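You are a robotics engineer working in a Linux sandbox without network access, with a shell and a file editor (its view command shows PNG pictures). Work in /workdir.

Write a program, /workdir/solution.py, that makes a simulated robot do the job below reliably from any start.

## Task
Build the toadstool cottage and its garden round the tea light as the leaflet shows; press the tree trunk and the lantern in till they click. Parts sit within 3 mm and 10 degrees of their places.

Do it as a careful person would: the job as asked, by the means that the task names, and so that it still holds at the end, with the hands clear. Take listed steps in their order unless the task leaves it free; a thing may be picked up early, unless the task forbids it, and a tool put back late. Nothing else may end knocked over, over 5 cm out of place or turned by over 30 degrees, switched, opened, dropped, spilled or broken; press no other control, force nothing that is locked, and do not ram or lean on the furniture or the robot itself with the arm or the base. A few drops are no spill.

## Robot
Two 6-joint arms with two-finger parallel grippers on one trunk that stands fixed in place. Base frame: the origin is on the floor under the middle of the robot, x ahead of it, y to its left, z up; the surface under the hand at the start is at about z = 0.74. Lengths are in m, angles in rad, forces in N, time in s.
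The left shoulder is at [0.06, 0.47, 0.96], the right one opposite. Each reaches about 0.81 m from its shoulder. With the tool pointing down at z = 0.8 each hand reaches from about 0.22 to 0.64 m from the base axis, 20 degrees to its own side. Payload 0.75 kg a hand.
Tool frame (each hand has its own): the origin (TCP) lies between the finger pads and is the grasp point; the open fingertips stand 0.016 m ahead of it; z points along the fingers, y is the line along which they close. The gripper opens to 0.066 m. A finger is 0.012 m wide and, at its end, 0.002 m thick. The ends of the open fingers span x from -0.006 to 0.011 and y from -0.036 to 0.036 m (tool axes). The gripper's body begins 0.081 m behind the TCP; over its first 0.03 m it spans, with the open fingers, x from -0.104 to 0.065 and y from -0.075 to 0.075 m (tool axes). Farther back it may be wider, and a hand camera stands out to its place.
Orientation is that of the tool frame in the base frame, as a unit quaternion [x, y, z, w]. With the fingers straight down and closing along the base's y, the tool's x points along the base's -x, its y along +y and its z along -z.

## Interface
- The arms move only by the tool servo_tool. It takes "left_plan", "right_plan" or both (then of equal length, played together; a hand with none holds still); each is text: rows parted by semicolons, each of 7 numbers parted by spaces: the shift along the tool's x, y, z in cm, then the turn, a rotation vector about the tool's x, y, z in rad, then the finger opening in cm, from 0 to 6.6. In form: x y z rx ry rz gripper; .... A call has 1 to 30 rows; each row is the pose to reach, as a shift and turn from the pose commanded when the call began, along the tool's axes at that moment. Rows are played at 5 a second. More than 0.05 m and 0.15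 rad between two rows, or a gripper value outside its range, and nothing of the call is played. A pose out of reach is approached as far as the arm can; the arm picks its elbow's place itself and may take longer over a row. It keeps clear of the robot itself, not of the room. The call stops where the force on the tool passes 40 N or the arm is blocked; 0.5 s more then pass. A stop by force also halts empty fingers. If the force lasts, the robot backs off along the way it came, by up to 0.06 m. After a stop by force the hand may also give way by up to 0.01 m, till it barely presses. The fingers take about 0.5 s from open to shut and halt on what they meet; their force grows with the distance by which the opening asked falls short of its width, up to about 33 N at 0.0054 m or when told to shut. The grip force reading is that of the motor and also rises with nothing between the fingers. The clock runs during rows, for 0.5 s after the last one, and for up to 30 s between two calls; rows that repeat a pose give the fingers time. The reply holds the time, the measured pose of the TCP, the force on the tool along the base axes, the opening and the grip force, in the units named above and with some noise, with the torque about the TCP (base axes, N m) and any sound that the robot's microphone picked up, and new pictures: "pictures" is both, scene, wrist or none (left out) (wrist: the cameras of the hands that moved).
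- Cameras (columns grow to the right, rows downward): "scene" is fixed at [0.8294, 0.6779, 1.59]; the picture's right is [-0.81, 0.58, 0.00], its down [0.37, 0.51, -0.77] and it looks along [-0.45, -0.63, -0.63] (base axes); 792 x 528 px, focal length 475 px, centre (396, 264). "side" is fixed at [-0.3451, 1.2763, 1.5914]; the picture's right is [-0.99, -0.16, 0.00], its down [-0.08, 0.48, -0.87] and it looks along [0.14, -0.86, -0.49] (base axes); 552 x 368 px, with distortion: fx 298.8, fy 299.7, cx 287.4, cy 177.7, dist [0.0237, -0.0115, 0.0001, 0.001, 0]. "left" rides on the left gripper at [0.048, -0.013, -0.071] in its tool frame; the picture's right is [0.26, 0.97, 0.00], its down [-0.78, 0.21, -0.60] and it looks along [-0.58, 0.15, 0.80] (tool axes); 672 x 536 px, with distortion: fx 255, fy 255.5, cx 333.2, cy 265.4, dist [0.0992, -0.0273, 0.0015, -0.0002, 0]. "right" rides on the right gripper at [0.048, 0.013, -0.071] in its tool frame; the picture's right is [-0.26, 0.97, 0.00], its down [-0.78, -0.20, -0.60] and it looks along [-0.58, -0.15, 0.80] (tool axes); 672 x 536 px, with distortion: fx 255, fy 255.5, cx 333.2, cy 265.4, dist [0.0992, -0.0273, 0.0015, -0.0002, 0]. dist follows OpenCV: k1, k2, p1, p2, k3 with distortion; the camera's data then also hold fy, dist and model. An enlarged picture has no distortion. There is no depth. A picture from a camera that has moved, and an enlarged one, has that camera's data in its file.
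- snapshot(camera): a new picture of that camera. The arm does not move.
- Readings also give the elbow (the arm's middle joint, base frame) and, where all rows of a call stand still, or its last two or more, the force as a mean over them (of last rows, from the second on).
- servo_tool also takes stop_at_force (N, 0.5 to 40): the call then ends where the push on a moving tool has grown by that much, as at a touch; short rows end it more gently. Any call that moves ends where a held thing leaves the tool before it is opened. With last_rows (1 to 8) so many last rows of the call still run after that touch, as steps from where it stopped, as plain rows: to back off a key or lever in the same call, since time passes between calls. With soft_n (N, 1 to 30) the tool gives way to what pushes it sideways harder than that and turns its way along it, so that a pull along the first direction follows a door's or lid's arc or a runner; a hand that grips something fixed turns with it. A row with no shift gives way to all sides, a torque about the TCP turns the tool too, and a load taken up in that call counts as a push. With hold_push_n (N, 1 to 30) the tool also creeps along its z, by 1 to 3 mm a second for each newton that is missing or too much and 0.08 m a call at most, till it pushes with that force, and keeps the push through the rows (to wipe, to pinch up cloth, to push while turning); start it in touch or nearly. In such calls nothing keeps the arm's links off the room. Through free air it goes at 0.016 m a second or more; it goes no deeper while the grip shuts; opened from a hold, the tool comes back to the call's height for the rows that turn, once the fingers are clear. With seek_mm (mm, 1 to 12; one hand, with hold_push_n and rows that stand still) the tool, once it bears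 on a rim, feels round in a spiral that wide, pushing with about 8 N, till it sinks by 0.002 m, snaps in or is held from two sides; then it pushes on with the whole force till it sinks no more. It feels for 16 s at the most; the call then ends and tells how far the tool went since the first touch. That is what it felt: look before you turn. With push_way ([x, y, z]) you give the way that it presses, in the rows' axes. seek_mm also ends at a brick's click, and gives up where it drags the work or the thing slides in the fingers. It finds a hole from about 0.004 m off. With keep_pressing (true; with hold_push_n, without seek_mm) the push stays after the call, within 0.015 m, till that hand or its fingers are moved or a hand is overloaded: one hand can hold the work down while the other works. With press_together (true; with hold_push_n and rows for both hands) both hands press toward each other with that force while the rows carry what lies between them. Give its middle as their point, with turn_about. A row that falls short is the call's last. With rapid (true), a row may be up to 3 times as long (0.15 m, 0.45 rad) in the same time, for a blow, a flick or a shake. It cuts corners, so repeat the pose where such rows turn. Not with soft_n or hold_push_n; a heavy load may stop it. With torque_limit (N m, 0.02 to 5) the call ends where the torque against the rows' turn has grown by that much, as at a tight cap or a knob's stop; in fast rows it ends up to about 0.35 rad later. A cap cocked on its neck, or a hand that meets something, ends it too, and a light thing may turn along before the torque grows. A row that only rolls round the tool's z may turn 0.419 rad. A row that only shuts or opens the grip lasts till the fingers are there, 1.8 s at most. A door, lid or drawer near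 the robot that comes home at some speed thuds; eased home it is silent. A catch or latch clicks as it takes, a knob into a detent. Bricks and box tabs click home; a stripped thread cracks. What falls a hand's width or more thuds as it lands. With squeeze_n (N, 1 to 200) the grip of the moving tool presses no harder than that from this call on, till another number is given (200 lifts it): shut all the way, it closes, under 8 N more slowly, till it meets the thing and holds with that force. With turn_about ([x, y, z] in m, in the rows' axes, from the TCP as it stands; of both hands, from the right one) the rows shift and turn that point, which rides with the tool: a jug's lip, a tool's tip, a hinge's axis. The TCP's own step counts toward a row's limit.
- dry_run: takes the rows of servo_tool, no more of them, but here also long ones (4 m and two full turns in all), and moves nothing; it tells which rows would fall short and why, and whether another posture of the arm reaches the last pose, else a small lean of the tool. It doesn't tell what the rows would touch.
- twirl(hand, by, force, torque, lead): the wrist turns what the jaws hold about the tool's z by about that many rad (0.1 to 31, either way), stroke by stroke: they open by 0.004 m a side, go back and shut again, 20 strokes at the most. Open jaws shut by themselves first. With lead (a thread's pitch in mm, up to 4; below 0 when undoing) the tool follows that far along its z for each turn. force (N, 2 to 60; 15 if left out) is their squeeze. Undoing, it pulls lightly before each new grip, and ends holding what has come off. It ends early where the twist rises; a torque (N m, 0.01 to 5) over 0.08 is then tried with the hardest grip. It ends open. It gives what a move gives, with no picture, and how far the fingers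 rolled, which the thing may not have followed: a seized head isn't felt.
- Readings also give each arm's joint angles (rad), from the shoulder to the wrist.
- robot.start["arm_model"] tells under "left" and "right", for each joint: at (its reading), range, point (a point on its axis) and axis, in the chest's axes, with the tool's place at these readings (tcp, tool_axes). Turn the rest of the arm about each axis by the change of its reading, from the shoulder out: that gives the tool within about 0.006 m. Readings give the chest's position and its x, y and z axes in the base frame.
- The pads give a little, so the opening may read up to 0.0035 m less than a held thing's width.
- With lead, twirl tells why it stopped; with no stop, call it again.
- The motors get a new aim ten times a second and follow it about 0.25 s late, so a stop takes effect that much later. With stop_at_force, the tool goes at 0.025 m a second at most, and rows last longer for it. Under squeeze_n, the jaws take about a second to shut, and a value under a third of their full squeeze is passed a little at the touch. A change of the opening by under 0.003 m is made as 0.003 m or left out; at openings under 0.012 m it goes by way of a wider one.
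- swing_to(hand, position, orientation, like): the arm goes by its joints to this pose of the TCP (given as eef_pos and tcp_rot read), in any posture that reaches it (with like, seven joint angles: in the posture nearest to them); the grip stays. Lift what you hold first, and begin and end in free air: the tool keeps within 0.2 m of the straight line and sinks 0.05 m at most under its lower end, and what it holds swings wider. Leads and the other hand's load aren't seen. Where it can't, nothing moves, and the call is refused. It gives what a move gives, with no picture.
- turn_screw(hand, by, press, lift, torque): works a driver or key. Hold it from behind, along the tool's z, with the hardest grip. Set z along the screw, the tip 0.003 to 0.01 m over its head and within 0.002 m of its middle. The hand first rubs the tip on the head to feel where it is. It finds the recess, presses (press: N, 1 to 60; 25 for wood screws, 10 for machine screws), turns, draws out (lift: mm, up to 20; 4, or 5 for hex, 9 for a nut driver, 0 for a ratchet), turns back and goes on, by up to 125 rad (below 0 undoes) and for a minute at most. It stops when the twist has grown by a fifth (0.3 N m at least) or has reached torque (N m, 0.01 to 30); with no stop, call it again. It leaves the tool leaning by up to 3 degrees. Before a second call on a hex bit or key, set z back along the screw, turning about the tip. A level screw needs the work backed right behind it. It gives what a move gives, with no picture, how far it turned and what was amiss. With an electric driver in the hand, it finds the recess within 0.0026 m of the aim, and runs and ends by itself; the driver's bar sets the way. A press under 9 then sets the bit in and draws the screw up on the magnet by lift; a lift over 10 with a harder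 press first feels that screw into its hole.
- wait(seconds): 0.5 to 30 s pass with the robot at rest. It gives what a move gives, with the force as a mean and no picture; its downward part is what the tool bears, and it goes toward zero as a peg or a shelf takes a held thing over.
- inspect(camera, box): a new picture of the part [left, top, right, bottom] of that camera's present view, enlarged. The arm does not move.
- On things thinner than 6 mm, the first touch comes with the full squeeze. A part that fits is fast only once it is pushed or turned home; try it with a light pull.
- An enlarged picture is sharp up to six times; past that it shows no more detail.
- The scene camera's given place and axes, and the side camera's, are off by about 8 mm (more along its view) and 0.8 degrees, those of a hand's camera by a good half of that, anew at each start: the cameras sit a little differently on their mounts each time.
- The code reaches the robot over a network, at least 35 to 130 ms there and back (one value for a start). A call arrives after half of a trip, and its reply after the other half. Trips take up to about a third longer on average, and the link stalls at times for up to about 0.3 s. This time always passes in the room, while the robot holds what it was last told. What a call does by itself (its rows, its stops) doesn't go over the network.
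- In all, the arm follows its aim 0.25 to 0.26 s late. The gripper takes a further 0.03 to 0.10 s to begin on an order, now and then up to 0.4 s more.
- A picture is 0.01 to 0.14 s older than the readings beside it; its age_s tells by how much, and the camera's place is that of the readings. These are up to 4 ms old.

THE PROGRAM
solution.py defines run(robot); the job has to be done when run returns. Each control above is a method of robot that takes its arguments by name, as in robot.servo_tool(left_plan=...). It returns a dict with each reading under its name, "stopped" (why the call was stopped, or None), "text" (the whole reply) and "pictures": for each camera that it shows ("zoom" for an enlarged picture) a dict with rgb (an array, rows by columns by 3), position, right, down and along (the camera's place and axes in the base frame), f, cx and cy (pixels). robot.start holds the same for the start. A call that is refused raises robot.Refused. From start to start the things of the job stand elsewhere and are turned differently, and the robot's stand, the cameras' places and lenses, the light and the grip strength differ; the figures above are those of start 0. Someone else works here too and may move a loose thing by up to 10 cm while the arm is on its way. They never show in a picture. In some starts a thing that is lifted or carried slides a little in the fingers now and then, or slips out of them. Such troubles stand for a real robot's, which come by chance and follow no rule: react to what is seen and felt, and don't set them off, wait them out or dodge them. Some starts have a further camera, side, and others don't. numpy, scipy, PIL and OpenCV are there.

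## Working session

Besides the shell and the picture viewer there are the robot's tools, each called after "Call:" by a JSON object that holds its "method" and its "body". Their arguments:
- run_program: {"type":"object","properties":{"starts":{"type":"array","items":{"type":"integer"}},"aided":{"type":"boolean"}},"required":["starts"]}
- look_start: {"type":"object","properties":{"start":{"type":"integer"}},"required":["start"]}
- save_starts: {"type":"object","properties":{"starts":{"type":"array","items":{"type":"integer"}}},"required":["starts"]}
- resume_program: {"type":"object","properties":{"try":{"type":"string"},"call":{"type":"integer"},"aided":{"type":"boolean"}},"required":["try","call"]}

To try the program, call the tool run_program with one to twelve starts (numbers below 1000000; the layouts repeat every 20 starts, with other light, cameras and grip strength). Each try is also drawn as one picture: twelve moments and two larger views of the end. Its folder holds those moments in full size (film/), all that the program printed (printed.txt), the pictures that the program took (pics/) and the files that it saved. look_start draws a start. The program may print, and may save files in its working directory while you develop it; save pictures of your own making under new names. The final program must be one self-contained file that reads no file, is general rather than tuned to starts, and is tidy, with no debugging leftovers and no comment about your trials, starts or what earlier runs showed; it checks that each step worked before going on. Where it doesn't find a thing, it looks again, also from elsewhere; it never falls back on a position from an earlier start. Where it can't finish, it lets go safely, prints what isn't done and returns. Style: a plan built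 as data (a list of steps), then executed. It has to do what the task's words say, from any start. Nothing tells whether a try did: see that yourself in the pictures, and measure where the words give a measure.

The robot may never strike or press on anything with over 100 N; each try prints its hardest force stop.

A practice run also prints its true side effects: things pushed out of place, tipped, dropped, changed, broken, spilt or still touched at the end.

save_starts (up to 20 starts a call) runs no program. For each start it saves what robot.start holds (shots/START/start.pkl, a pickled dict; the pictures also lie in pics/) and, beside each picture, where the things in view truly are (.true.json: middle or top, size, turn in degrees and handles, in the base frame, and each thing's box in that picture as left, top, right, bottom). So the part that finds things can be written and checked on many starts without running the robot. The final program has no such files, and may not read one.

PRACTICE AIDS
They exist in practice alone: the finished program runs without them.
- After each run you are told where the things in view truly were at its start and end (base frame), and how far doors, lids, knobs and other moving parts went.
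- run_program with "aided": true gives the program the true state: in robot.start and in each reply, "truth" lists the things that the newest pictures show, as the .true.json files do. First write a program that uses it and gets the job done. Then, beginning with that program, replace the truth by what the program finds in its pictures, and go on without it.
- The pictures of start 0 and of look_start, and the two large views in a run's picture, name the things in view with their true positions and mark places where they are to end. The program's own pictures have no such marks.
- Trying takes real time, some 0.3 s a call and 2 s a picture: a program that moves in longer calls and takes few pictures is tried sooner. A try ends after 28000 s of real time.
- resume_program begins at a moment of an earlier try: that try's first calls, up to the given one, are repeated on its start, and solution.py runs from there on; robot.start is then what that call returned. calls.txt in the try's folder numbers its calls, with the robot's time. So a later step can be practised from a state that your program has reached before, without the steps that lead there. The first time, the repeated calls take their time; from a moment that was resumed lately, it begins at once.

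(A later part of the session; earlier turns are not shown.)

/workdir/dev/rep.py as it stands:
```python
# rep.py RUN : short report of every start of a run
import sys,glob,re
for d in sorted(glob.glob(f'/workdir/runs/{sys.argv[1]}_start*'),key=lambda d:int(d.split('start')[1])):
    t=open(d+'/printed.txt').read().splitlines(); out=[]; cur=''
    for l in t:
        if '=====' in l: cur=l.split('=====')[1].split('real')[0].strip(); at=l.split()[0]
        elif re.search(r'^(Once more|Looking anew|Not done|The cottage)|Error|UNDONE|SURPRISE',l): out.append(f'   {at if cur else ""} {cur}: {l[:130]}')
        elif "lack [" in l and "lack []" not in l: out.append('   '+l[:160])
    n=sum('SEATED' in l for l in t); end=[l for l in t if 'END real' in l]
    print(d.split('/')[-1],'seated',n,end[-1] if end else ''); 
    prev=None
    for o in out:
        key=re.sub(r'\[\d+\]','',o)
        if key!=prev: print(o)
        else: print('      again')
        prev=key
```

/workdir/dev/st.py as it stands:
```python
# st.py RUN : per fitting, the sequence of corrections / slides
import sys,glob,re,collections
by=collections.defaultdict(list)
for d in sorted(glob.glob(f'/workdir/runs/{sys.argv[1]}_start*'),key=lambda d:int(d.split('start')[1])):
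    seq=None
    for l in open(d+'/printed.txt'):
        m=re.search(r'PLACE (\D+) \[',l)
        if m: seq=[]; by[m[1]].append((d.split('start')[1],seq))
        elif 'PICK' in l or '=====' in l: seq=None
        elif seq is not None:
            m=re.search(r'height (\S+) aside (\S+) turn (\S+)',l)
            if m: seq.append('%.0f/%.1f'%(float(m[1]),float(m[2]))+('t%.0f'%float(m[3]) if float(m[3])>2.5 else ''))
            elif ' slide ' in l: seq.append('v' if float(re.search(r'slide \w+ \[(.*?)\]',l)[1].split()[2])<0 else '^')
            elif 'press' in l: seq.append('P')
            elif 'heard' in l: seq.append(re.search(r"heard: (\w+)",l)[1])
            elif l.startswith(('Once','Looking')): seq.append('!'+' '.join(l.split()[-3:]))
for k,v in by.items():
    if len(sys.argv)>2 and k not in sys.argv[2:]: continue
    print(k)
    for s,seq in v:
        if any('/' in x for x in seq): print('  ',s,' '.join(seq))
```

Call:
{"method": "run_program", "body": {"starts": [20,21,22,23,24,28,31,33]}}

```text
start 20: the program ran to its end; ended at 1991 s after 923 calls; force stops 0; side effects: none; picture: runs/024_start20/film.png
truly, at the start (base frame, m): electric tea light middle [0.431, 0.011, 0.764], turned -13.0 degrees; cottage wall middle [0.322, 0.289, 0.774], turned 92.0 degrees; brown door panel middle [0.347, 0.223, 0.767], turned 145.0 degrees; blue window panel middle [0.615, 0.068, 0.759], turned 107.0 degrees; blue window panel middle [0.557, -0.28, 0.759], turned -125.0 degrees; red toadstool roof middle [0.463, -0.211, 0.774], turned -133.0 degrees; white roof spot middle [0.558, 0.359, 0.75], turned 164.0 degrees; white roof spot middle [0.422, 0.208, 0.759], turned -104.0 degrees; white roof spot middle [0.44, -0.054, 0.759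], turned 47.0 degrees; white roof spot middle [0.507, 0.152, 0.759], turned 63.0 degrees; large tree tier middle [0.419, 0.327, 0.757], turned -116.0 degrees; medium tree tier middle [0.654, -0.129, 0.748], turned 79.0 degrees; small tree tier middle [0.5, 0.255, 0.761], turned -90.0 degrees; white fence middle [0.595, -0.165, 0.771], turned -90.0 degrees; white fence middle [0.595, -0.24, 0.771], turned -90.0 degrees; tree trunk middle [0.595, -0.3, 0.788], turned -90.0 degrees
truly, at the end (base frame, m): electric tea light middle [0.538, 0.025, 0.785], turned -29.0 degrees; cottage wall middle [0.538, 0.025, 0.794], turned -90.0 degrees; brown door panel middle [0.514, 0.025, 0.794], turned -90.0 degrees; blue window panel middle [0.538, 0.049, 0.801], turned -179.0 degrees; red toadstool roof middle [0.538, 0.024, 0.837], turned -179.0 degrees; white roof spot middle [0.512, 0.024, 0.837], turned 164.0 degrees; white roof spot middle [0.538, 0.051, 0.837], turned -139.0 degrees; white roof spot middle [0.539, -0.003, 0.837], turned 73.0 degrees; white roof spot middle [0.565, 0.025, 0.837], turned 15.0 degrees; large tree tier middle [0.547, -0.053, 0.797], turned -180.0 degrees; medium tree tier middle [0.547, -0.053, 0.813], turned 140.0 degrees; small tree tier middle [0.546, -0.053, 0.833], turned 142.0 degrees; white fence middle [0.491, 0.063, 0.777], turned -118.0 degrees; white fence middle [0.484, -0.018, 0.777], turned -90.0 degrees; tree trunk middle [0.546, -0.053, 0.795], turned -83.0 degrees; garden lantern middle [0.5, -0.062, 0.787], turned -121.0 degrees
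truly, parts that move: pink mailer right inner wall turns from 90 (shut) to 0 (open) degrees: 0 at the start, 0 to 0 on the way, 0 at the end
09  0.02 25.  ] short [ 4.61  3.45 13.61] F [ 0.15  0.52 -2.93]
[896]   m269 base s=0.68 n=262 d( -0.2  -0.1  -0.4)mm ( -0.2   0.6   0.1)deg doubt 0.17
[896]     anchor [ 0.2   0.19 -0.57]
[896]   m270 lantern s=0.86 n=526 d( -0.5  -0.3  -0.2)mm (  0.3   0.5  -0.0)deg doubt 0.13
[896]     height -0.3 aside 0.53 turn 0.6
[896] SEATED lantern d( -0.5  -0.1  -0.3)mm (  0.5  -0.2   0.0)deg
[923] CONFIRM ['roof 0.84/342 1.4', 'wall 0.61/178 0.4', 'tea light 0.00/0 0.0', 'large tier 0.00/0 0.0', 'medium tier 0.00/0 0.0', 'small tier 0.72/148 1.9', 'window 0.00/0 0.0', 'window 0.00/0 0.0', 'door 0.57/36 0.9', 'lantern 0.66/186 0.6', 'trunk 0.35/13 1.0', 'fence 0.60/151 1.0', 'fence 0.73/167 1.1', 'spot 0.72/110 1.2', 'spot 0.69/82 1.4', 'spot 0.47/74 1.1', 'spot 0.69/73 1.2']
[923] SURVEY new: [] lack [] moved [('roof', 1.8), ('large tier', 1.5), ('medium tier', 1.8), ('small tier', 2.5), ('door', 1.8), ('spot', 1.6), ('spot', 1.7)]
The cottage and its garden are built.
[923] END real 3071
                                                                                                                                                                                                                                                                                                                                                                                                                                                                                                                                                                                                                                                                                                                                                                                                                                                                                                                                                                                                                                                                                                                                                                                                                                                                                                           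                                                                                                                                                                                                                                                 .

start 21: the program ran to its end; ended at 2339 s after 1086 calls; force stops 0; side effects: none; picture: runs/024_start21/film.png
truly, at the start (base frame, m): electric tea light middle [0.338, -0.346, 0.764], turned 101.0 degrees; cottage wall middle [0.439, 0.088, 0.774], turned -46.0 degrees; brown door panel middle [0.315, -0.272, 0.767], turned -131.0 degrees; blue window panel middle [0.612, 0.102, 0.747], turned 94.0 degrees; blue window panel middle [0.272, 0.038, 0.759], turned 113.0 degrees; red toadstool roof middle [0.45, -0.285, 0.774], turned -78.0 degrees; white roof spot middle [0.335, 0.202, 0.759], turned 109.0 degrees; white roof spot middle [0.311, 0.246, 0.75], turned -59.0 degrees; white roof spot middle [0.338, 0.074, 0.759], turned 131.0 degrees; white roof spot middle [0.387, -0.007, 0.759], turned 114.0 degrees; large tree tier middle [0.47, 0.224, 0.757], turned 100.0 degrees; medium tree tier middle [0.477, -0.45, 0.753], turned 117.0 degrees; small tree tier middle [0.45, 0.155, 0.761], turned -90.0 degrees; white fence middle [0.545, -0.265, 0.771], turned -90.0 degrees; white fence middle [0.545, -0.34, 0.771], turned -90.0 degrees; tree trunk middle [0.545, -0.4, 0.788], turned -90.0 degrees
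truly, at the end (base frame, m): electric tea light middle [0.488, -0.076, 0.785], turned 19.0 degrees; cottage wall middle [0.488, -0.077, 0.794], turned -90.0 degrees; brown door panel middle [0.464, -0.076, 0.794], turned -90.0 degrees; blue window panel middle [0.488, -0.052, 0.801], turned -180.0 degrees; blue window panel middle [0.488, -0.101, 0.801], turned 0.0 degrees; red toadstool roof middle [0.489, -0.076, 0.837], turned -90.0 degrees; white roof spot middle [0.516, -0.076, 0.837], turned -50.0 degrees; white roof spot middle [0.488, -0.049, 0.837], turned 73.0 degrees; white roof spot middle [0.489, -0.103, 0.837], turned -13.0 degrees; white roof spot middle [0.462, -0.076, 0.837], turned -130.0 degrees; large tree tier middle [0.496, -0.154, 0.797], turned 90.0 degrees; medium tree tier middle [0.496, -0.154, 0.813], turned -110.0 degrees; small tree tier middle [0.496, -0.154, 0.833], turned -150.0 degrees; white fence middle [0.442, -0.038, 0.777], turned -118.0 degrees; white fence middle [0.434, -0.118, 0.777], turned 90.0 degrees; tree trunk middle [0.496, -0.154, 0.795], turned -50.0 degrees
e right [ 0.04  0.05 -9.51] short [-1.43  0.05 -0.94] F [-2.8  -3.58  5.84]
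[1053]   m303 lantern s=0.91 n=376 d( -1.5   0.5   0.5)mm (  0.3   1.6   0.0)deg doubt 0.15
[1053]     height 0.1 aside 0.22 turn 1.0
[1057]   slide right [-0.49 -0.24 24.99] short [0.7  0.33 1.49] F [ 2.18  3.   -2.42]
[1060]   m305 lantern s=0.93 n=400 d(  0.3  -0.2  -0.0)mm ( -0.2   0.9   0.0)deg doubt 0.14
[1060]     height 0.1 aside 0.23 turn 0.9
[1060] SEATED lantern d(  0.2  -0.2   0.1)mm ( -0.2   0.9   0.0)deg
[1086] CONFIRM ['roof 0.87/315 1.7', 'wall 0.67/170 0.5', 'tea light 0.00/0 0.0', 'large tier 0.00/0 0.0', 'medium tier 0.00/0 0.0', 'small tier 0.75/175 0.7', 'window 0.00/0 0.0', 'window 0.00/0 0.0', 'door 0.00/0 0.0', 'lantern 0.79/206 1.1', 'trunk 0.37/21 0.5', 'fence 0.57/52 1.1', 'fence 0.65/100 1.7', 'spot 0.75/43 2.2', 'spot 0.74/70 2.6', 'spot 0.61/81 2.6', 'spot 0.65/55 2.4']
[1086] SURVEY new: [] lack [] moved [('roof', 2.0)]
The cottage and its garden are built.
[1086] END real 3453
                                                                                                                                                                                                                                                                                                                                                                                                                                                                                                                                                                                                                                                                                                                                                                                                                                                                                                                                                                                                                                                                                                                                                                                                                                                                                                                                                                                                                                                                                                                                      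                      .

start 22: the program ran to its end; ended at 2268 s after 1034 calls; force stops 0; side effects: none; picture: runs/024_start22/film.png
truly, at the start (base frame, m): electric tea light middle [0.484, 0.337, 0.764], turned -1.0 degrees; cottage wall middle [0.381, 0.283, 0.774], turned 148.0 degrees; brown door panel middle [0.5, -0.311, 0.767], turned 88.0 degrees; blue window panel middle [0.536, 0.206, 0.759], turned -168.0 degrees; blue window panel middle [0.431, -0.172, 0.759], turned -132.0 degrees; red toadstool roof middle [0.435, -0.076, 0.774], turned 21.0 degrees; white roof spot middle [0.506, 0.267, 0.759], turned -141.0 degrees; white roof spot middle [0.592, 0.161, 0.759], turned -101.0 degrees; white roof spot middle [0.62, 0.328, 0.759], turned -179.0 degrees; white roof spot middle [0.417, 0.02, 0.759], turned -107.0 degrees; large tree tier middle [0.404, 0.2, 0.757], turned 85.0 degrees; medium tree tier middle [0.443, -0.348, 0.754], turned 179.0 degrees; small tree tier middle [0.55, 0.255, 0.761], turned -90.0 degrees; white fence middle [0.645, -0.165, 0.771], turned -90.0 degrees; white fence middle [0.645, -0.24, 0.771], turned -90.0 degrees; tree trunk middle [0.645, -0.3, 0.788], turned -90.0 degrees
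truly, at the end (base frame, m): electric tea light middle [0.587, 0.026, 0.785], turned 86.0 degrees; cottage wall middle [0.586, 0.026, 0.794], turned -89.0 degrees; brown door panel middle [0.562, 0.025, 0.794], turned -90.0 degrees; blue window panel middle [0.586, 0.05, 0.801], turned -179.0 degrees; red toadstool roof middle [0.586, 0.025, 0.837], turned -1.0 degrees; white roof spot middle [0.56, 0.026, 0.837], turned 49.0 degrees; white roof spot middle [0.586, -0.002, 0.837], turned 12.0 degrees; white roof spot middle [0.587, 0.052, 0.837], turned 139.0 degrees; white roof spot middle [0.613, 0.025, 0.837], turned -132.0 degrees; large tree tier middle [0.596, -0.051, 0.797], turned 82.0 degrees; medium tree tier middle [0.596, -0.051, 0.813], turned -39.0 degrees; small tree tier middle [0.597, -0.051, 0.833], turned -159.0 degrees; white fence middle [0.54, 0.063, 0.777], turned -117.0 degrees; white fence middle [0.534, -0.017, 0.777], turned -89.0 degrees; tree trunk middle [0.596, -0.052, 0.795], turned -85.0 degrees; garden lantern middle [0.55, -0.061, 0.787], turned -78.0 degrees
3  -0.01 -11.62] F [0.34 0.47 9.39] M [0.12 0.06 0.03] moved [ 0.12 -0.12 -1.01] lag [  1.06  30.06   8.77 -29.75   0.94   4.07]
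[1003]   slide right [-0.12  0.04 25.  ] short [ 2.66  2.29 11.15] F [ 4.94  2.45 -2.61]
[1006]   m290 base s=0.70 n=302 d( -0.3  -0.2  -0.5)mm ( -0.0  -0.6   0.4)deg doubt 0.11
[1006]   m291 lantern s=0.87 n=579 d(  0.1  -0.5  -0.6)mm (  0.1  -0.7   0.0)deg doubt 0.13
[1006]     height 0.1 aside 0.10 turn 0.1
[1006] SEATED lantern d( -0.0  -0.1   0.1)mm (  0.1  -0.1   0.0)deg
[1034] CONFIRM ['wall 0.64/246 0.3', 'tea light 0.00/0 0.0', 'large tier 0.00/0 0.0', 'medium tier 0.00/0 0.0', 'small tier 0.79/173 1.3', 'window 0.00/0 0.0', 'window 0.00/0 0.0', 'door 0.52/39 0.5', 'lantern 0.75/193 0.7', 'trunk 0.42/21 0.4', 'fence 0.64/184 1.0', 'fence 0.79/179 1.7', 'spot 0.71/83 0.9', 'spot 0.74/61 0.3', 'spot 0.67/53 0.9', 'spot 0.47/50 0.5', 'roof 0.87/325 0.2']
[1034] SURVEY new: [] lack [] moved []
The cottage and its garden are built.
[1034] END real 3409
                                                                                                                                                                                                                                                                                                                                                                                                                                                                                                                                                                                                                                                                                                                                                                                                                                                                                                                                                                                                                                                                                                                                                                                                                                                                                                                                                                                                                                                                                                                                                            .

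start 23: the program ran to its end; ended at 2286 s after 1047 calls; force stops 0; side effects: none; picture: runs/024_start23/film.png
truly, at the start (base frame, m): electric tea light middle [0.333, 0.248, 0.764], turned 119.0 degrees; cottage wall middle [0.505, 0.215, 0.774], turned -82.0 degrees; brown door panel middle [0.323, -0.177, 0.767], turned -159.0 degrees; blue window panel middle [0.631, 0.221, 0.759], turned -70.0 degrees; blue window panel middle [0.428, 0.253, 0.759], turned 146.0 degrees; red toadstool roof middle [0.458, -0.132, 0.774], turned 156.0 degrees; white roof spot middle [0.459, 0.35, 0.759], turned 66.0 degrees; white roof spot middle [0.343, 0.081, 0.759], turned 34.0 degrees; white roof spot middle [0.55, 0.353, 0.759], turned -6.0 degrees; white roof spot middle [0.324, 0.127, 0.759], turned 161.0 degrees; large tree tier middle [0.64, 0.35, 0.756], turned -66.0 degrees; medium tree tier middle [0.415, -0.276, 0.756], turned 66.0 degrees; small tree tier middle [0.5, 0.305, 0.761], turned -90.0 degrees; white fence middle [0.595, -0.115, 0.771], turned -90.0 degrees; white fence middle [0.595, -0.19, 0.771], turned -90.0 degrees; tree trunk middle [0.595, -0.25, 0.788], turned -90.0 degrees
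truly, at the end (base frame, m): electric tea light middle [0.535, 0.075, 0.785], turned 41.0 degrees; cottage wall middle [0.536, 0.074, 0.794], turned -92.0 degrees; brown door panel middle [0.512, 0.075, 0.794], turned -92.0 degrees; blue window panel middle [0.535, 0.05, 0.801], turned -2.0 degrees; blue window panel middle [0.537, 0.098, 0.801], turned -2.0 degrees; red toadstool roof middle [0.536, 0.073, 0.837], turned 178.0 degrees; white roof spot middle [0.537, 0.1, 0.837], turned 165.0 degrees; white roof spot middle [0.563, 0.072, 0.837], turned -21.0 degrees; white roof spot middle [0.509, 0.074, 0.837], turned -20.0 degrees; white roof spot middle [0.535, 0.046, 0.837], turned 10.0 degrees; large tree tier middle [0.541, -0.004, 0.797], turned -122.0 degrees; medium tree tier middle [0.541, -0.004, 0.813], turned -82.0 degrees; small tree tier middle [0.541, -0.004, 0.833], turned 119.0 degrees; white fence middle [0.491, 0.113, 0.777], turned -120.0 degrees; white fence middle [0.48, 0.034, 0.777], turned -91.0 degrees; garden lantern middle [0.495, -0.011, 0.787], turned -90.0 degrees
w 0.00/0 0.0', 'door 0.61/36 0.3', 'lantern 0.76/182 0.8', 'fence 0.64/175 0.5', 'fence 0.64/178 0.5', 'spot 0.71/66 2.0', 'spot 0.73/95 1.9', 'spot 0.54/46 1.9', 'spot 0.66/84 1.5']
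[1021] SURVEY new: [('medium tier', [536.0, -4.0, 64.0])] lack ['trunk'] moved [('roof', 1.5), ('block', 1.7)]
[1021] ===== 13 trunk real 3409 clock 2195.8
Looking anew, as the trunk has not been found.
[1047] CONFIRM ['medium tier 0.00/0 0.0', 'roof 0.86/432 0.4', 'wall 0.63/220 0.3', 'tea light 0.00/0 0.0', 'window 0.00/0 0.0', 'window 0.00/0 0.0', 'door 0.71/49 0.2', 'lantern 0.73/189 0.6', 'fence 0.54/159 0.6', 'fence 0.64/154 0.4', 'spot 0.73/82 0.9', 'spot 0.72/102 0.8', 'spot 0.69/71 1.1', 'spot 0.76/107 1.5']
[1047] SURVEY new: [('medium tier', [536.0, -4.0, 56.0])] lack ['trunk'] moved []
[1047] ===== 13 trunk real 3495 clock 2286.3
Looking anew, as the trunk has not been found.
  File "solution.py", line 2279, in work
    self.survey()
    
 RuntimeError('too many rounds')
[1047] END real 3495
                                                                                                                                                                                                                                                                                                                                                                                                                                                                                                                                                                                                                                                                                                                                                                                                                                                                                                                                                                                                                                                                                                                                                                                                                                                                                                                                                                                                                                                                                                                                                            .

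start 24: the program ran to its end; ended at 2371 s after 1108 calls; force stops 0; side effects: none; picture: runs/024_start24/film.png
truly, at the start (base frame, m): electric tea light middle [0.344, 0.141, 0.764], turned 42.0 degrees; cottage wall middle [0.656, 0.362, 0.771], turned -18.0 degrees; brown door panel middle [0.35, 0.336, 0.767], turned 55.0 degrees; blue window panel middle [0.316, 0.202, 0.759], turned 149.0 degrees; blue window panel middle [0.395, 0.018, 0.759], turned 164.0 degrees; red toadstool roof middle [0.436, -0.287, 0.774], turned 85.0 degrees; white roof spot middle [0.42, 0.264, 0.759], turned -147.0 degrees; white roof spot middle [0.631, 0.115, 0.759], turned 146.0 degrees; white roof spot middle [0.313, 0.29, 0.75], turned -34.0 degrees; white roof spot middle [0.64, 0.183, 0.75], turned 59.0 degrees; large tree tier middle [0.408, 0.187, 0.757], turned 8.0 degrees; medium tree tier middle [0.342, 0.008, 0.756], turned 51.0 degrees; small tree tier middle [0.5, 0.305, 0.761], turned -90.0 degrees; white fence middle [0.595, -0.115, 0.771], turned -90.0 degrees; white fence middle [0.595, -0.19, 0.771], turned -90.0 degrees; tree trunk middle [0.595, -0.25, 0.788], turned -90.0 degrees
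truly, at the end (base frame, m): electric tea light middle [0.535, 0.076, 0.785], turned 18.0 degrees; cottage wall middle [0.535, 0.076, 0.794], turned -91.0 degrees; brown door panel middle [0.511, 0.077, 0.794], turned -91.0 degrees; blue window panel middle [0.536, 0.101, 0.801], turned -1.0 degrees; blue window panel middle [0.535, 0.052, 0.801], turned 179.0 degrees; red toadstool roof middle [0.535, 0.076, 0.837], turned -1.0 degrees; white roof spot middle [0.536, 0.103, 0.837], turned 139.0 degrees; white roof spot middle [0.562, 0.075, 0.837], turned -164.0 degrees; white roof spot middle [0.508, 0.076, 0.837], turned -51.0 degrees; large tree tier middle [0.542, -0.002, 0.797], turned -41.0 degrees; medium tree tier middle [0.542, -0.002, 0.813], turned 79.0 degrees; small tree tier middle [0.542, -0.002, 0.833], turned -162.0 degrees; white fence middle [0.49, 0.115, 0.777], turned -119.0 degrees; white fence middle [0.48, 0.035, 0.777], turned -91.0 degrees; tree trunk middle [0.541, -0.002, 0.795], turned -89.0 degrees; garden lantern middle [0.495, -0.009, 0.787], turned -77.0 degrees
   TEXT ['heard: snap'] {'heard': 'snap'}
[1074]   press [  0.05  -0.   -11.62] F [-0.16  0.62  9.66] M [ 0.21 -0.02 -0.03] moved [-0.7  -0.7  -1.02] lag [ -0.78  31.77  16.36 -13.85   1.41  -5.21]
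[1077]   slide right [-0.08  0.04 25.  ] short [ 1.2   2.1  10.06] F [ 3.09  2.65 -2.82]
[1080]   m326 lantern s=0.91 n=487 d(  0.2  -0.3   0.4)mm ( -0.0   0.2  -0.0)deg doubt 0.13
[1080]     height 0.2 aside 0.05 turn 0.1
[1080] SEATED lantern d(  0.0  -0.1   0.2)mm ( -0.1  -0.0  -0.0)deg
[1108] CONFIRM ['roof 0.91/438 1.2', 'wall 0.68/305 0.3', 'tea light 0.00/0 0.0', 'medium tier 0.66/19 2.5', 'small tier 0.81/172 0.5', 'window 0.00/0 0.0', 'window 0.00/0 0.0', 'door 0.60/37 0.4', 'lantern 0.79/205 0.7', 'trunk 0.00/0 0.0', 'fence 0.66/153 0.9', 'fence 0.70/176 0.8', 'spot 0.70/82 0.8', 'spot 0.65/76 1.8', 'spot 0.76/75 2.3', 'spot 0.75/96 1.5', 'large tier 0.00/0 0.0']
[1108] SURVEY new: [] lack [] moved [('medium tier', 3.5)]
The cottage and its garden are built.
[1108] END real 3646
                                                                                                                                                                                                                                                                                                                                                                                                                                                                                                                                                                                                                                                                                                                                                                                                                                                                                                                                                                                                                                                                                                                                                                                                                                                                                                                                                                                                                                                                                                                                                            .

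start 28: the program ran to its end; ended at 1936 s after 888 calls; force stops 0; side effects: none; picture: runs/024_start28/film.png
truly, at the start (base frame, m): electric tea light middle [0.384, -0.14, 0.764], turned 39.0 degrees; cottage wall middle [0.455, 0.165, 0.774], turned -82.0 degrees; brown door panel middle [0.379, 0.243, 0.767], turned -165.0 degrees; blue window panel middle [0.309, 0.225, 0.759], turned 67.0 degrees; blue window panel middle [0.338, 0.166, 0.759], turned 176.0 degrees; red toadstool roof middle [0.35, -0.227, 0.774], turned -101.0 degrees; white roof spot middle [0.6, 0.202, 0.75], turned 163.0 degrees; white roof spot middle [0.443, 0.331, 0.759], turned 176.0 degrees; white roof spot middle [0.578, 0.116, 0.759], turned 141.0 degrees; white roof spot middle [0.587, 0.274, 0.75], turned -147.0 degrees; large tree tier middle [0.268, 0.089, 0.757], turned -105.0 degrees; medium tree tier middle [0.6, -0.29, 0.752], turned 152.0 degrees; small tree tier middle [0.45, 0.255, 0.761], turned -90.0 degrees; white fence middle [0.545, -0.165, 0.771], turned -90.0 degrees; white fence middle [0.545, -0.24, 0.771], turned -90.0 degrees; tree trunk middle [0.545, -0.3, 0.788], turned -90.0 degrees
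truly, at the end (base frame, m): cottage wall middle [0.487, 0.022, 0.794], turned -92.0 degrees; brown door panel middle [0.462, 0.023, 0.794], turned -91.0 degrees; blue window panel middle [0.487, 0.046, 0.801], turned 177.0 degrees; blue window panel middle [0.486, -0.002, 0.801], turned -2.0 degrees; red toadstool roof middle [0.487, 0.023, 0.837], turned 178.0 degrees; white roof spot middle [0.486, -0.004, 0.837], turned 106.0 degrees; white roof spot middle [0.46, 0.024, 0.837], turned -164.0 degrees; white roof spot middle [0.514, 0.022, 0.838], turned -173.0 degrees; white roof spot middle [0.488, 0.05, 0.837], turned 106.0 degrees; large tree tier middle [0.493, -0.056, 0.797], turned -142.0 degrees; medium tree tier middle [0.493, -0.056, 0.813], turned 179.0 degrees; small tree tier middle [0.493, -0.056, 0.833], turned 179.0 degrees; white fence middle [0.442, 0.062, 0.777], turned -120.0 degrees; white fence middle [0.432, -0.018, 0.777], turned -91.0 degrees; tree trunk middle [0.493, -0.056, 0.795], turned -75.0 degrees; garden lantern middle [0.447, -0.062, 0.787], turned -62.0 degrees
266 base s=0.65 n=262 d( -0.5  -0.8  -0.2)mm ( -0.5   0.1  -1.4)deg doubt 0.20
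[860]     anchor [ 0.37 -0.08 -0.41]
[860]   m267 lantern s=0.81 n=528 d( -2.2  -0.5   0.1)mm ( -0.1   0.0   0.0)deg doubt 0.17
[860]     height -0.4 aside 0.44 turn 0.5
[860] SEATED lantern d( -0.1  -0.4  -0.4)mm (  0.5  -0.1   0.0)deg
[888] CONFIRM ['wall 0.58/259 1.0', 'tea light 0.00/0 0.0', 'large tier 0.00/0 0.0', 'medium tier 0.00/0 0.0', 'small tier 0.72/178 2.1', 'window 0.00/0 0.0', 'window 0.00/0 0.0', 'door 0.00/0 0.0', 'lantern 0.72/181 1.2', 'trunk 0.04/9 0.8', 'fence 0.60/78 1.1', 'fence 0.62/110 1.0', 'spot 0.64/89 1.5', 'spot 0.62/66 1.9', 'spot 0.78/83 1.8', 'spot 0.71/86 1.6', 'roof 0.88/398 1.9']
[888] SURVEY new: [] lack [] moved [('base', 2.0), ('rack', 2.2), ('tea light', 2.2), ('large tier', 2.2), ('medium tier', 2.3), ('window', 1.7), ('door', 1.5), ('trunk', 2.3), ('spot', 2.5), ('spot', 3.0), ('spot', 2.5), ('spot', 2.8)]
The cottage and its garden are built.
[888] END real 3197
                                                                                                                                                                                                                                                                                                                                                                                                                                                                                                                                                                                                                                                                                                                                                                                                                                                                                                                                                                                                                                                                                                                                                                                                                                                                                                                                                                                                                                                                                                                                         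                   .

start 31: the program ran to its end; ended at 1966 s after 902 calls; force stops 0; side effects: none; picture: runs/024_start31/film.png
truly, at the start (base frame, m): electric tea light middle [0.273, -0.038, 0.764], turned 140.0 degrees; cottage wall middle [0.455, 0.065, 0.774], turned -82.0 degrees; brown door panel middle [0.288, -0.206, 0.767], turned -121.0 degrees; blue window panel middle [0.29, 0.153, 0.759], turned -103.0 degrees; blue window panel middle [0.378, -0.002, 0.759], turned 90.0 degrees; red toadstool roof middle [0.45, -0.285, 0.774], turned -78.0 degrees; white roof spot middle [0.353, 0.177, 0.759], turned 59.0 degrees; white roof spot middle [0.48, 0.2, 0.759], turned -94.0 degrees; white roof spot middle [0.381, 0.087, 0.759], turned 170.0 degrees; white roof spot middle [0.485, 0.235, 0.759], turned -110.0 degrees; large tree tier middle [0.601, 0.259, 0.748], turned -26.0 degrees; medium tree tier middle [0.6, -0.177, 0.752], turned 10.0 degrees; small tree tier middle [0.45, 0.155, 0.761], turned -90.0 degrees; white fence middle [0.545, -0.265, 0.771], turned -90.0 degrees; white fence middle [0.545, -0.34, 0.771], turned -90.0 degrees; tree trunk middle [0.545, -0.4, 0.788], turned -90.0 degrees
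truly, at the end (base frame, m): cottage wall middle [0.488, -0.077, 0.794], turned -91.0 degrees; brown door panel middle [0.463, -0.077, 0.794], turned -91.0 degrees; blue window panel middle [0.488, -0.052, 0.801], turned 179.0 degrees; blue window panel middle [0.487, -0.101, 0.801], turned -1.0 degrees; red toadstool roof middle [0.487, -0.077, 0.837], turned -91.0 degrees; white roof spot middle [0.514, -0.078, 0.837], turned 17.0 degrees; white roof spot middle [0.46, -0.076, 0.837], turned 49.0 degrees; white roof spot middle [0.488, -0.05, 0.837], turned -168.0 degrees; large tree tier middle [0.494, -0.154, 0.797], turned -89.0 degrees; medium tree tier middle [0.493, -0.155, 0.813], turned 70.0 degrees; small tree tier middle [0.494, -0.155, 0.833], turned -50.0 degrees; white fence middle [0.442, -0.038, 0.777], turned -119.0 degrees; white fence middle [0.432, -0.117, 0.777], turned 90.0 degrees; tree trunk middle [0.494, -0.155, 0.795], turned -143.0 degrees; garden lantern middle [0.448, -0.162, 0.787], turned 141.0 degrees; pink mailer right inner wall middle [0.395, 0.576, 0.741], turned to 0.0 degrees (shut 90.0, open 0.0)
truly, parts that move: pink mailer right inner wall turns from 90 (shut) to 0 (open) degrees: 0 at the start, 0 to 0 on the way, 0 at the end
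ight [-0.53 -0.25 24.99] short [0.87 1.35 4.91] F [ 1.49  1.03 -2.95]
[876]   m278 base s=0.82 n=247 d(  0.0  -0.6   0.0)mm ( -0.0  -0.1  -0.3)deg doubt 0.15
[876]   m279 lantern s=0.91 n=374 d( -0.3  -0.5   0.1)mm ( -0.2   0.9   0.0)deg doubt 0.14
[876]     height 0.1 aside 0.13 turn 1.0
[876] SEATED lantern d(  0.1  -0.1   0.1)mm ( -0.2   1.0  -0.0)deg
[902] CONFIRM ['roof 0.86/275 0.7', 'tea light 0.00/0 0.0', 'large tier 0.00/0 0.0', 'medium tier 0.00/0 0.0', 'small tier 0.77/189 0.6', 'window 0.22/20 0.4', 'window 0.00/0 0.0', 'door 0.00/0 0.0', 'lantern 0.78/191 0.7', 'trunk 0.47/16 1.0', 'fence 0.63/94 0.4', 'fence 0.56/133 1.2', 'spot 0.77/74 0.7', 'spot 0.62/63 0.7', 'spot 0.55/80 0.9', 'spot 0.78/49 0.4', 'wall 0.64/213 1.3']
[902] SURVEY new: [] lack [] moved [('roof', 1.9), ('large tier', 2.0), ('medium tier', 2.5), ('small tier', 3.4), ('window', 1.7), ('window', 1.6), ('spot', 2.4), ('spot', 2.0), ('spot', 2.3)]
The cottage and its garden are built.
[902] END real 3160
                                                                                                                                                                                                                                                                                                                                                                                                                                                                                                                                                                                                                                                                                                                                                                                                                                                                                                                                                                                                                                                                                                                                                                                                                                                                                                                                                                                                                                                          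                                                                                                  .

start 33: the program ran to its end; ended at 1814 s after 856 calls; force stops 0; side effects: none; picture: runs/024_start33/film.png
truly, at the start (base frame, m): electric tea light middle [0.323, 0.182, 0.764], turned -13.0 degrees; cottage wall middle [0.483, 0.184, 0.774], turned -168.0 degrees; brown door panel middle [0.398, 0.122, 0.767], turned 167.0 degrees; blue window panel middle [0.327, -0.131, 0.759], turned -54.0 degrees; blue window panel middle [0.37, -0.144, 0.759], turned 89.0 degrees; red toadstool roof middle [0.471, -0.196, 0.774], turned 166.0 degrees; white roof spot middle [0.654, 0.113, 0.75], turned -18.0 degrees; white roof spot middle [0.427, 0.279, 0.759], turned 11.0 degrees; white roof spot middle [0.316, 0.224, 0.759], turned 56.0 degrees; white roof spot middle [0.521, 0.309, 0.759], turned -57.0 degrees; large tree tier middle [0.367, 0.311, 0.757], turned 65.0 degrees; medium tree tier middle [0.309, -0.022, 0.754], turned -143.0 degrees; small tree tier middle [0.5, 0.255, 0.761], turned -90.0 degrees; white fence middle [0.595, -0.165, 0.771], turned -90.0 degrees; white fence middle [0.595, -0.24, 0.771], turned -90.0 degrees; tree trunk middle [0.595, -0.3, 0.788], turned -90.0 degrees
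truly, at the end (base frame, m): electric tea light middle [0.537, 0.025, 0.785], turned -108.0 degrees; cottage wall middle [0.537, 0.024, 0.794], turned -91.0 degrees; brown door panel middle [0.512, 0.024, 0.794], turned -91.0 degrees; blue window panel middle [0.536, -0.001, 0.801], turned -1.0 degrees; blue window panel middle [0.537, 0.048, 0.801], turned 179.0 degrees; red toadstool roof middle [0.536, 0.024, 0.837], turned 89.0 degrees; white roof spot middle [0.563, 0.024, 0.837], turned 17.0 degrees; white roof spot middle [0.509, 0.025, 0.837], turned 17.0 degrees; white roof spot middle [0.536, -0.003, 0.837], turned -74.0 degrees; white roof spot middle [0.537, 0.051, 0.837], turned -118.0 degrees; large tree tier middle [0.545, -0.053, 0.797], turned 20.0 degrees; medium tree tier middle [0.545, -0.053, 0.813], turned 60.0 degrees; small tree tier middle [0.545, -0.054, 0.833], turned 140.0 degrees; white fence middle [0.595, -0.165, 0.771], turned -90.0 degrees; white fence middle [0.595, -0.24, 0.771], turned -90.0 degrees; garden lantern middle [0.389, -0.337, 0.753], turned 143.0 degrees
pect
    T, by_values, by_angles = self.slopes(angles)
                              
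  File "solution.py", line 880, in slopes
    J = np.moveaxis(differences(np.array(by_values + by_angles), T), 0, -1) / h
                    
  File "solution.py", line 824, in differences
    vectors = Rotation.from_matrix(turns.reshape(-1, 3, 3)).as_rotvec().reshape(turns.shape[:-1])
              
  File "scipy/spatial/transform/_rotation.pyx", line 1159, in scipy.spatial.transform._rotation.Rotation.from_matrix
    u, s, vh = gufunc(a, signature=signature)
               
    raise LinAlgError("SVD did not converge")
 LinAlgError('SVD did not converge')
[856] END real 2668
                                                                                                                                                                                                                                                                                                                                                                                                                                                                                                                                                                                                                                                                                                                                                                                                                                                                                                                                                                                                                                                                                                                                                                                                                                                                                                                                                                                                                                                                                                                                                            .
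```

View /workdir/runs/024_start20/film.png

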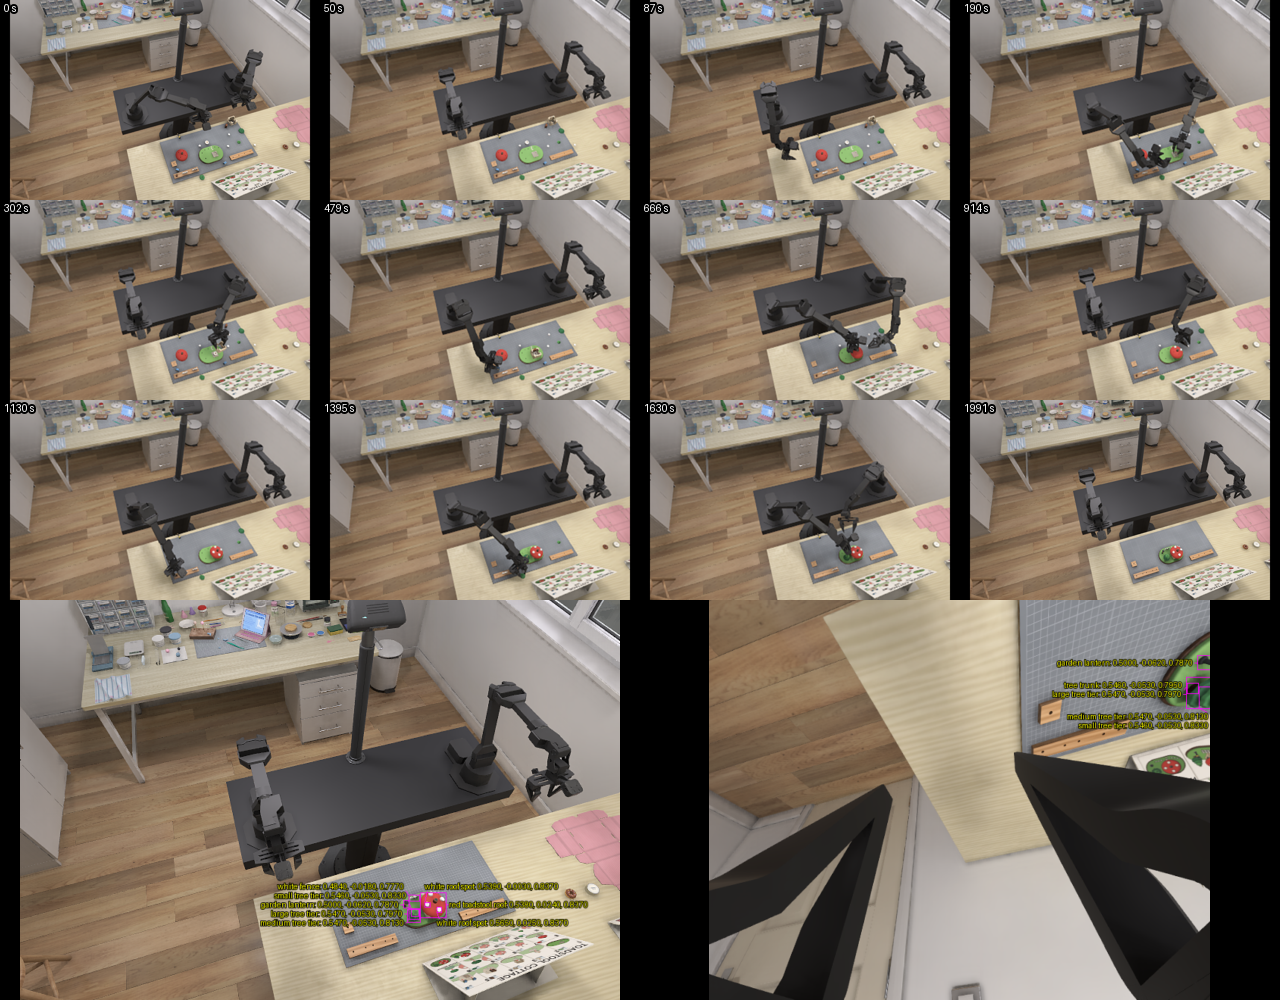

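```bash
cd /workdir; dev/py dev/rep.py 024 | cut -c1-170; ls runs/024_start20 runs/024_start20/film | grep -v "^m[0-9]" | tr '\n' ' '
```

```text
024_start20 seated 17 [923] END real 3071
   [841] 16 lantern: The cottage and its garden are built.
024_start21 seated 16 [1086] END real 3453
   [180] 4 window: Looking anew, as the right arm was stopped: a pose is out of reach.
   [290] 6 spot: Once more, as the spot has shifted in the fingers.
      again
   [443] 7 spot: Once more, as the spot has shifted in the fingers.
   [443] 7 spot: Looking anew, as the spot can't be put there as it is held.
   [795] 13 small tier: Looking anew, as the trunk is not where it was expected.
   [1008] 16 lantern: The cottage and its garden are built.
024_start22 seated 15 [1034] END real 3409
   [263] 5 roof: Looking anew, as the roof is not where it was expected.
   [412] 8 spot: Once more, as the spot has shifted in the fingers.
   [491] 9 spot: Looking anew, as the spot is not in its seat.
   [716] 13 small tier: Once more, as the trunk is not where it was expected.
      again
   [716] 13 small tier: Looking anew, as the trunk is not where it was expected.
   [955] 16 lantern: The cottage and its garden are built.
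024_start23 seated 19 [1047] END real 3495
   [608] 13 small tier: Looking anew, as the small tier is not where it was expected.
   [968] 13 trunk: Looking anew, as there is no way to take the trunk to its place.
   [996] SURVEY new: [('large tier', [536.0, -4.0, 40.0]), ('medium tier', [536.0, -4.0, 64.0])] lack ['trunk'] moved [('block', 2.4), ('spot', 1.5), ('spot', 1.8)
   [996] 13 trunk: Looking anew, as the trunk has not been found.
   [1021] SURVEY new: [('medium tier', [536.0, -4.0, 64.0])] lack ['trunk'] moved [('roof', 1.5), ('block', 1.7)]
   [1021] 13 trunk: Looking anew, as the trunk has not been found.
   [1047] SURVEY new: [('medium tier', [536.0, -4.0, 56.0])] lack ['trunk'] moved []
   [1047] 13 trunk: Looking anew, as the trunk has not been found.
   [1047] 13 trunk:  RuntimeError('too many rounds')
024_start24 seated 16 [1108] END real 3646
   [246] 5 roof: Looking anew, as the roof is not in its seat.
   [538] 11 large tier: Once more, as the large tier doesn't go into its seat.
   [538] 11 large tier: Looking anew, as the large tier can't be put there as it is held.
   [774] 13 small tier: Once more, as the small tier has shifted in the fingers.
   [774] 13 small tier: Looking anew, as the small tier can't be put there as it is held.
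   [871] 13 small tier: Looking anew, as the trunk is not where it was expected.
   [1037] 16 lantern: The cottage and its garden are built.
024_start28 seated 17 [888] END real 3197
   [259] 5 roof: Looking anew, as the roof is not where it was expected.
   [805] 16 lantern: The cottage and its garden are built.
024_start31 seated 17 [902] END real 3160
   [69] 1 wall: Looking anew, as the wall is not where it was expected.
   [458] 10 trunk: Once more, as the trunk has shifted in the fingers.
   [802] 16 lantern: The cottage and its garden are built.
024_start33 seated 13 [856] END real 2668
   [530] 9 spot: Looking anew, as a pose is out of the left arm's reach.
   [793] 13 small tier: Looking anew, as the trunk is not where it was expected.
   [793] 13 small tier:     raise LinAlgError("SVD did not converge")
   [793] 13 small tier:  LinAlgError('SVD did not converge')
runs/024_start20: calls.txt film film.png log.pkl notes.pkl pics printed.txt solution.py state00.pkl state01.pkl state02.pkl state03.pkl state04.pkl state05.pkl state06.pkl state07.pkl state08.pkl state09.pkl state10.pkl state11.pkl state12.pkl state13.pkl state14.pkl state15.pkl state16.pkl state17.pkl  runs/024_start20/film: 00_0s.png 01_50s.png 02_87s.png 03_190s.png 04_302s.png 05_479s.png 06_666s.png 07_914s.png 08_1130s.png 09_1395s.png 10_1630s.png 11_1991s.png 
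```

```bash
cd /workdir && cat dev/ms.py; grep -n "FAILED" runs/024_start*/printed.txt | cut -c1-90; dev/py dev/st.py 024 "large tier" "medium tier" "small tier" trunk fence lantern | cut -c1-220
```

```text
import sys,cv2,numpy as np
run=sys.argv[1]; ims=[cv2.imread(f'/workdir/runs/{run}/m{int(n):03d}.jpg') for n in sys.argv[2:]]
w=max(i.shape[1] for i in ims); ims=[np.pad(i,((0,0),(0,w-i.shape[1]),(0,0))) for i in ims]
if len(ims)>2:
    ims+=[ims[0]*0]*(len(ims)%2); im=np.vstack([np.hstack(ims[i:i+2]) for i in range(0,len(ims),2)]); im=cv2.resize(im,None,fx=0.8,fy=0.8,interpolation=cv2.INTER_AREA)
else: im=np.vstack(ims)
cv2.imwrite('/tmp/a.png',im)
runs/024_start21/printed.txt:508:[843]   m246 trunk FAILED
runs/024_start22/printed.txt:172:[266]   m81 roof FAILED
runs/024_start22/printed.txt:490:[767]   m228 trunk FAILED
runs/024_start22/printed.txt:501:[787]   m233 trunk FAILED
runs/024_start22/printed.txt:518:[819]   m242 trunk FAILED
runs/024_start23/printed.txt:422:[611]   m206 small tier FAILED
runs/024_start24/printed.txt:569:[898]   m277 trunk FAILED
runs/024_start28/printed.txt:166:[262]   m79 roof FAILED
runs/024_start31/printed.txt:32:[73]   m15 wall FAILED
runs/024_start33/printed.txt:511:[830]   m238 trunk FAILED
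trunk
   20 18/2.4 16/0.8 16/0.4 v 8/0.5 v 2/0.1 P snap P ^ 0/0.4
   21 18/1.6 14/0.2 v 9/0.7t3 v snap 0/1.3t5 ^ 0/0.3
   22 16/1.2 14/0.8 16/0.6 v 6/0.7 v 2/0.1 P snap P ^ 0/0.6
   23 19/2.2 17/0.3 v 7/0.4 v 1/0.5 P snap P ^ 0/0.2
   24 18/0.6 v 7/0.5 v 1/0.3 P P snap P ^ 0/0.1
   28 16/2.4 14/1.5 16/0.6 v 6/0.5 v 1/0.5 snap ^ 0/0.4
   31 19/1.7 16/0.7 15/0.3 v 9/0.1 16/7.1t15 ^ !in the fingers.
   31 18/1.6 15/0.3 v 9/0.7 15/2.1t5 15/0.7 v 7/0.2 v 1/0.1 P P P snap P ^ -0/0.5
   33 16/2.1 15/0.4 v 9/0.4 16/4.3t8 16/0.2 v 6/0.2 v 1/0.3 snap P ^ 0/0.1
large tier
   20 48/1.0 48/0.8 46/0.4 v 38/1.1 v 0/0.3 ^ 0/0.6
   21 49/1.4 45/0.3 v 40/1.1 v -0/0.6 ^ 0/0.6
   22 48/0.7 47/0.3 v 36/1.1 v 0/0.4 ^ 0/0.6
   23 48/1.6t3 48/0.4t3 47/0.8 44/0.6 v 39/0.4 v 18/0.5 ^ -0/0.5
   24 48/0.8 46/0.4 v 40/0.6 46/5.5 46/0.1 v 43/0.6 46/0.5 v 43/1.1t3 46/1.3 46/1.0t3 47/0.6t3 v 43/1.4t4 47/1.1t4 45/0.8 v 43/0.6 46/1.1 v 42/0.3 46/1.2 46/1.2 46/0.2 v 42/2.0 45/0.6 ^ !into its seat. !it is held.
   24 48/0.1 v 39/0.8 v 1/0.2 ^ -0/0.6
   28 48/0.7 49/0.3 v 37/0.5 v 0/0.3 ^ 0/0.6
   31 49/0.5 v 40/0.9 50/2.2 47/0.1 v 38/0.2 v 0/0.6 ^ 0/0.5
   33 48/2.1 47/1.0 47/0.6 v 38/0.2 v 0/0.3 ^ 0/0.4
medium tier
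   20 32/1.7 31/0.2 v 21/0.6 v 0/0.6 ^ 0/0.6
   21 33/1.9 30/0.2 v 20/0.5 v 0/0.8 ^ 0/0.5
   22 32/0.2 v 23/0.7 v 0/0.5 ^ 0/0.6
   23 34/0.8 33/0.1 v 22/0.4 v 0/0.4 ^ 0/0.3
   24 33/0.1 v 23/1.0 v 0/0.5 ^ 0/0.6
   28 32/0.4 v 23/0.4 v 0/0.8 ^ 0/0.7
   31 34/0.7 30/0.3 v 22/0.8 v 0/0.4 ^ 0/0.6
   33 32/0.8 31/0.1 v 22/1.0 v 0/0.4 ^ 0/0.6
small tier
   20 19/0.5 15/0.4 v 9/0.8 v 2/0.8t4 ^ 0/0.6t3
   21 17/1.8 17/0.3 v 8/0.6 v ^ !it was expected.
   22 16/1.6 16/0.5 v ^ !it was expected.
   22 17/1.8 17/0.3 v ^ !it was expected.
   22 17/1.3 17/0.7 15/0.2 v 9/0.7 v ^ !it was expected.
   23 16/1.1 16/0.6t3 16/0.4 v 9/0.7 16/5.6t6 15/0.8 v 7/0.6 v 0/0.8 ^ 0/1.1
   24 17/1.1 16/0.8t3 16/0.7t6 13/1.3t5 14/0.5t8 16/0.1t6 14/1.3t17 ^ !in the fingers. !it is held.
   24 16/0.4 v 9/0.6 v ^ !it was expected.
   28 18/0.5 v 9/0.8 v 0/0.8 ^ 0/0.8
   31 17/1.0 16/0.6 v 7/0.9 v -0/0.4 ^ -0/0.5
   33 14/1.3 15/0.6 v 9/0.6 v ^ !it was expected.
fence
   20 17/3.7 13/0.3 v 4/0.6 v 0/0.6 ^ -1/0.2
   20 16/1.0 14/0.7 13/0.8 14/0.4 v 5/0.2 v -0/0.2 ^ -1/0.3
   21 17/0.7 13/0.6 v 8/0.8 15/3.5t4 14/0.6 v 4/0.6 v -1/0.5 ^ -1/0.4
   21 17/2.5 14/0.2 v 8/1.3 14/1.8 12/0.8 13/0.9 16/0.6 v 5/0.7 v -1/0.4 ^ -1/0.3
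   22 14/1.5 13/0.2 v 7/0.5 v -1/0.4 ^ -1/0.3
   22 17/0.3 v 6/0.3 v -1/0.5 ^ -1/0.4
   23 16/3.5 13/0.6 v 6/0.3 v -1/0.3 ^ -1/0.2
   23 16/1.3 14/0.1 v 6/0.2 v -1/0.5 ^ -1/0.5
   24 14/2.9t5 13/0.5 v 6/0.6 v -1/0.5 ^ -1/0.4
   24 19/0.9 14/0.2 v 4/0.4 v -1/0.4 ^ -1/0.5
   28 14/1.4 11/0.7 14/0.6 v 3/0.6 v -0/0.5 ^ -2/0.3
   28 21/1.4 13/0.2 v 8/1.0 15/0.3 v 5/0.3 v -1/0.5 ^ -1/0.3
   31 18/1.1 14/0.3 v 5/0.2 v -1/0.4 ^ -1/0.5
   31 16/1.0 14/0.5 v 6/0.6 v -1/0.3 ^ -1/0.4
lantern
   20 18/1.0 16/0.5 v 5/0.4 v 1/0.4 P P P snap P ^ -0/0.5
   21 20/2.6 16/0.4 v 8/0.6 snap v 0/0.2 ^ 0/0.2
   22 17/1.3 16/0.7 16/0.3 v 5/0.5 v 1/0.3 P P snap P ^ 0/0.1
   23 20/0.4 v 7/0.1 v 1/0.2 P P snap P ^ -1/0.2
   24 20/1.1 16/0.5 v 8/0.2 v 2/0.3 P P snap P ^ 0/0.1
   28 20/1.1 16/0.8 16/0.5 v 7/0.4 v 1/0.2 P P P P snap P ^ -0/0.4
   31 21/0.9 16/0.4 v 6/0.3 v 1/0.7 P P snap P ^ 0/0.1
```

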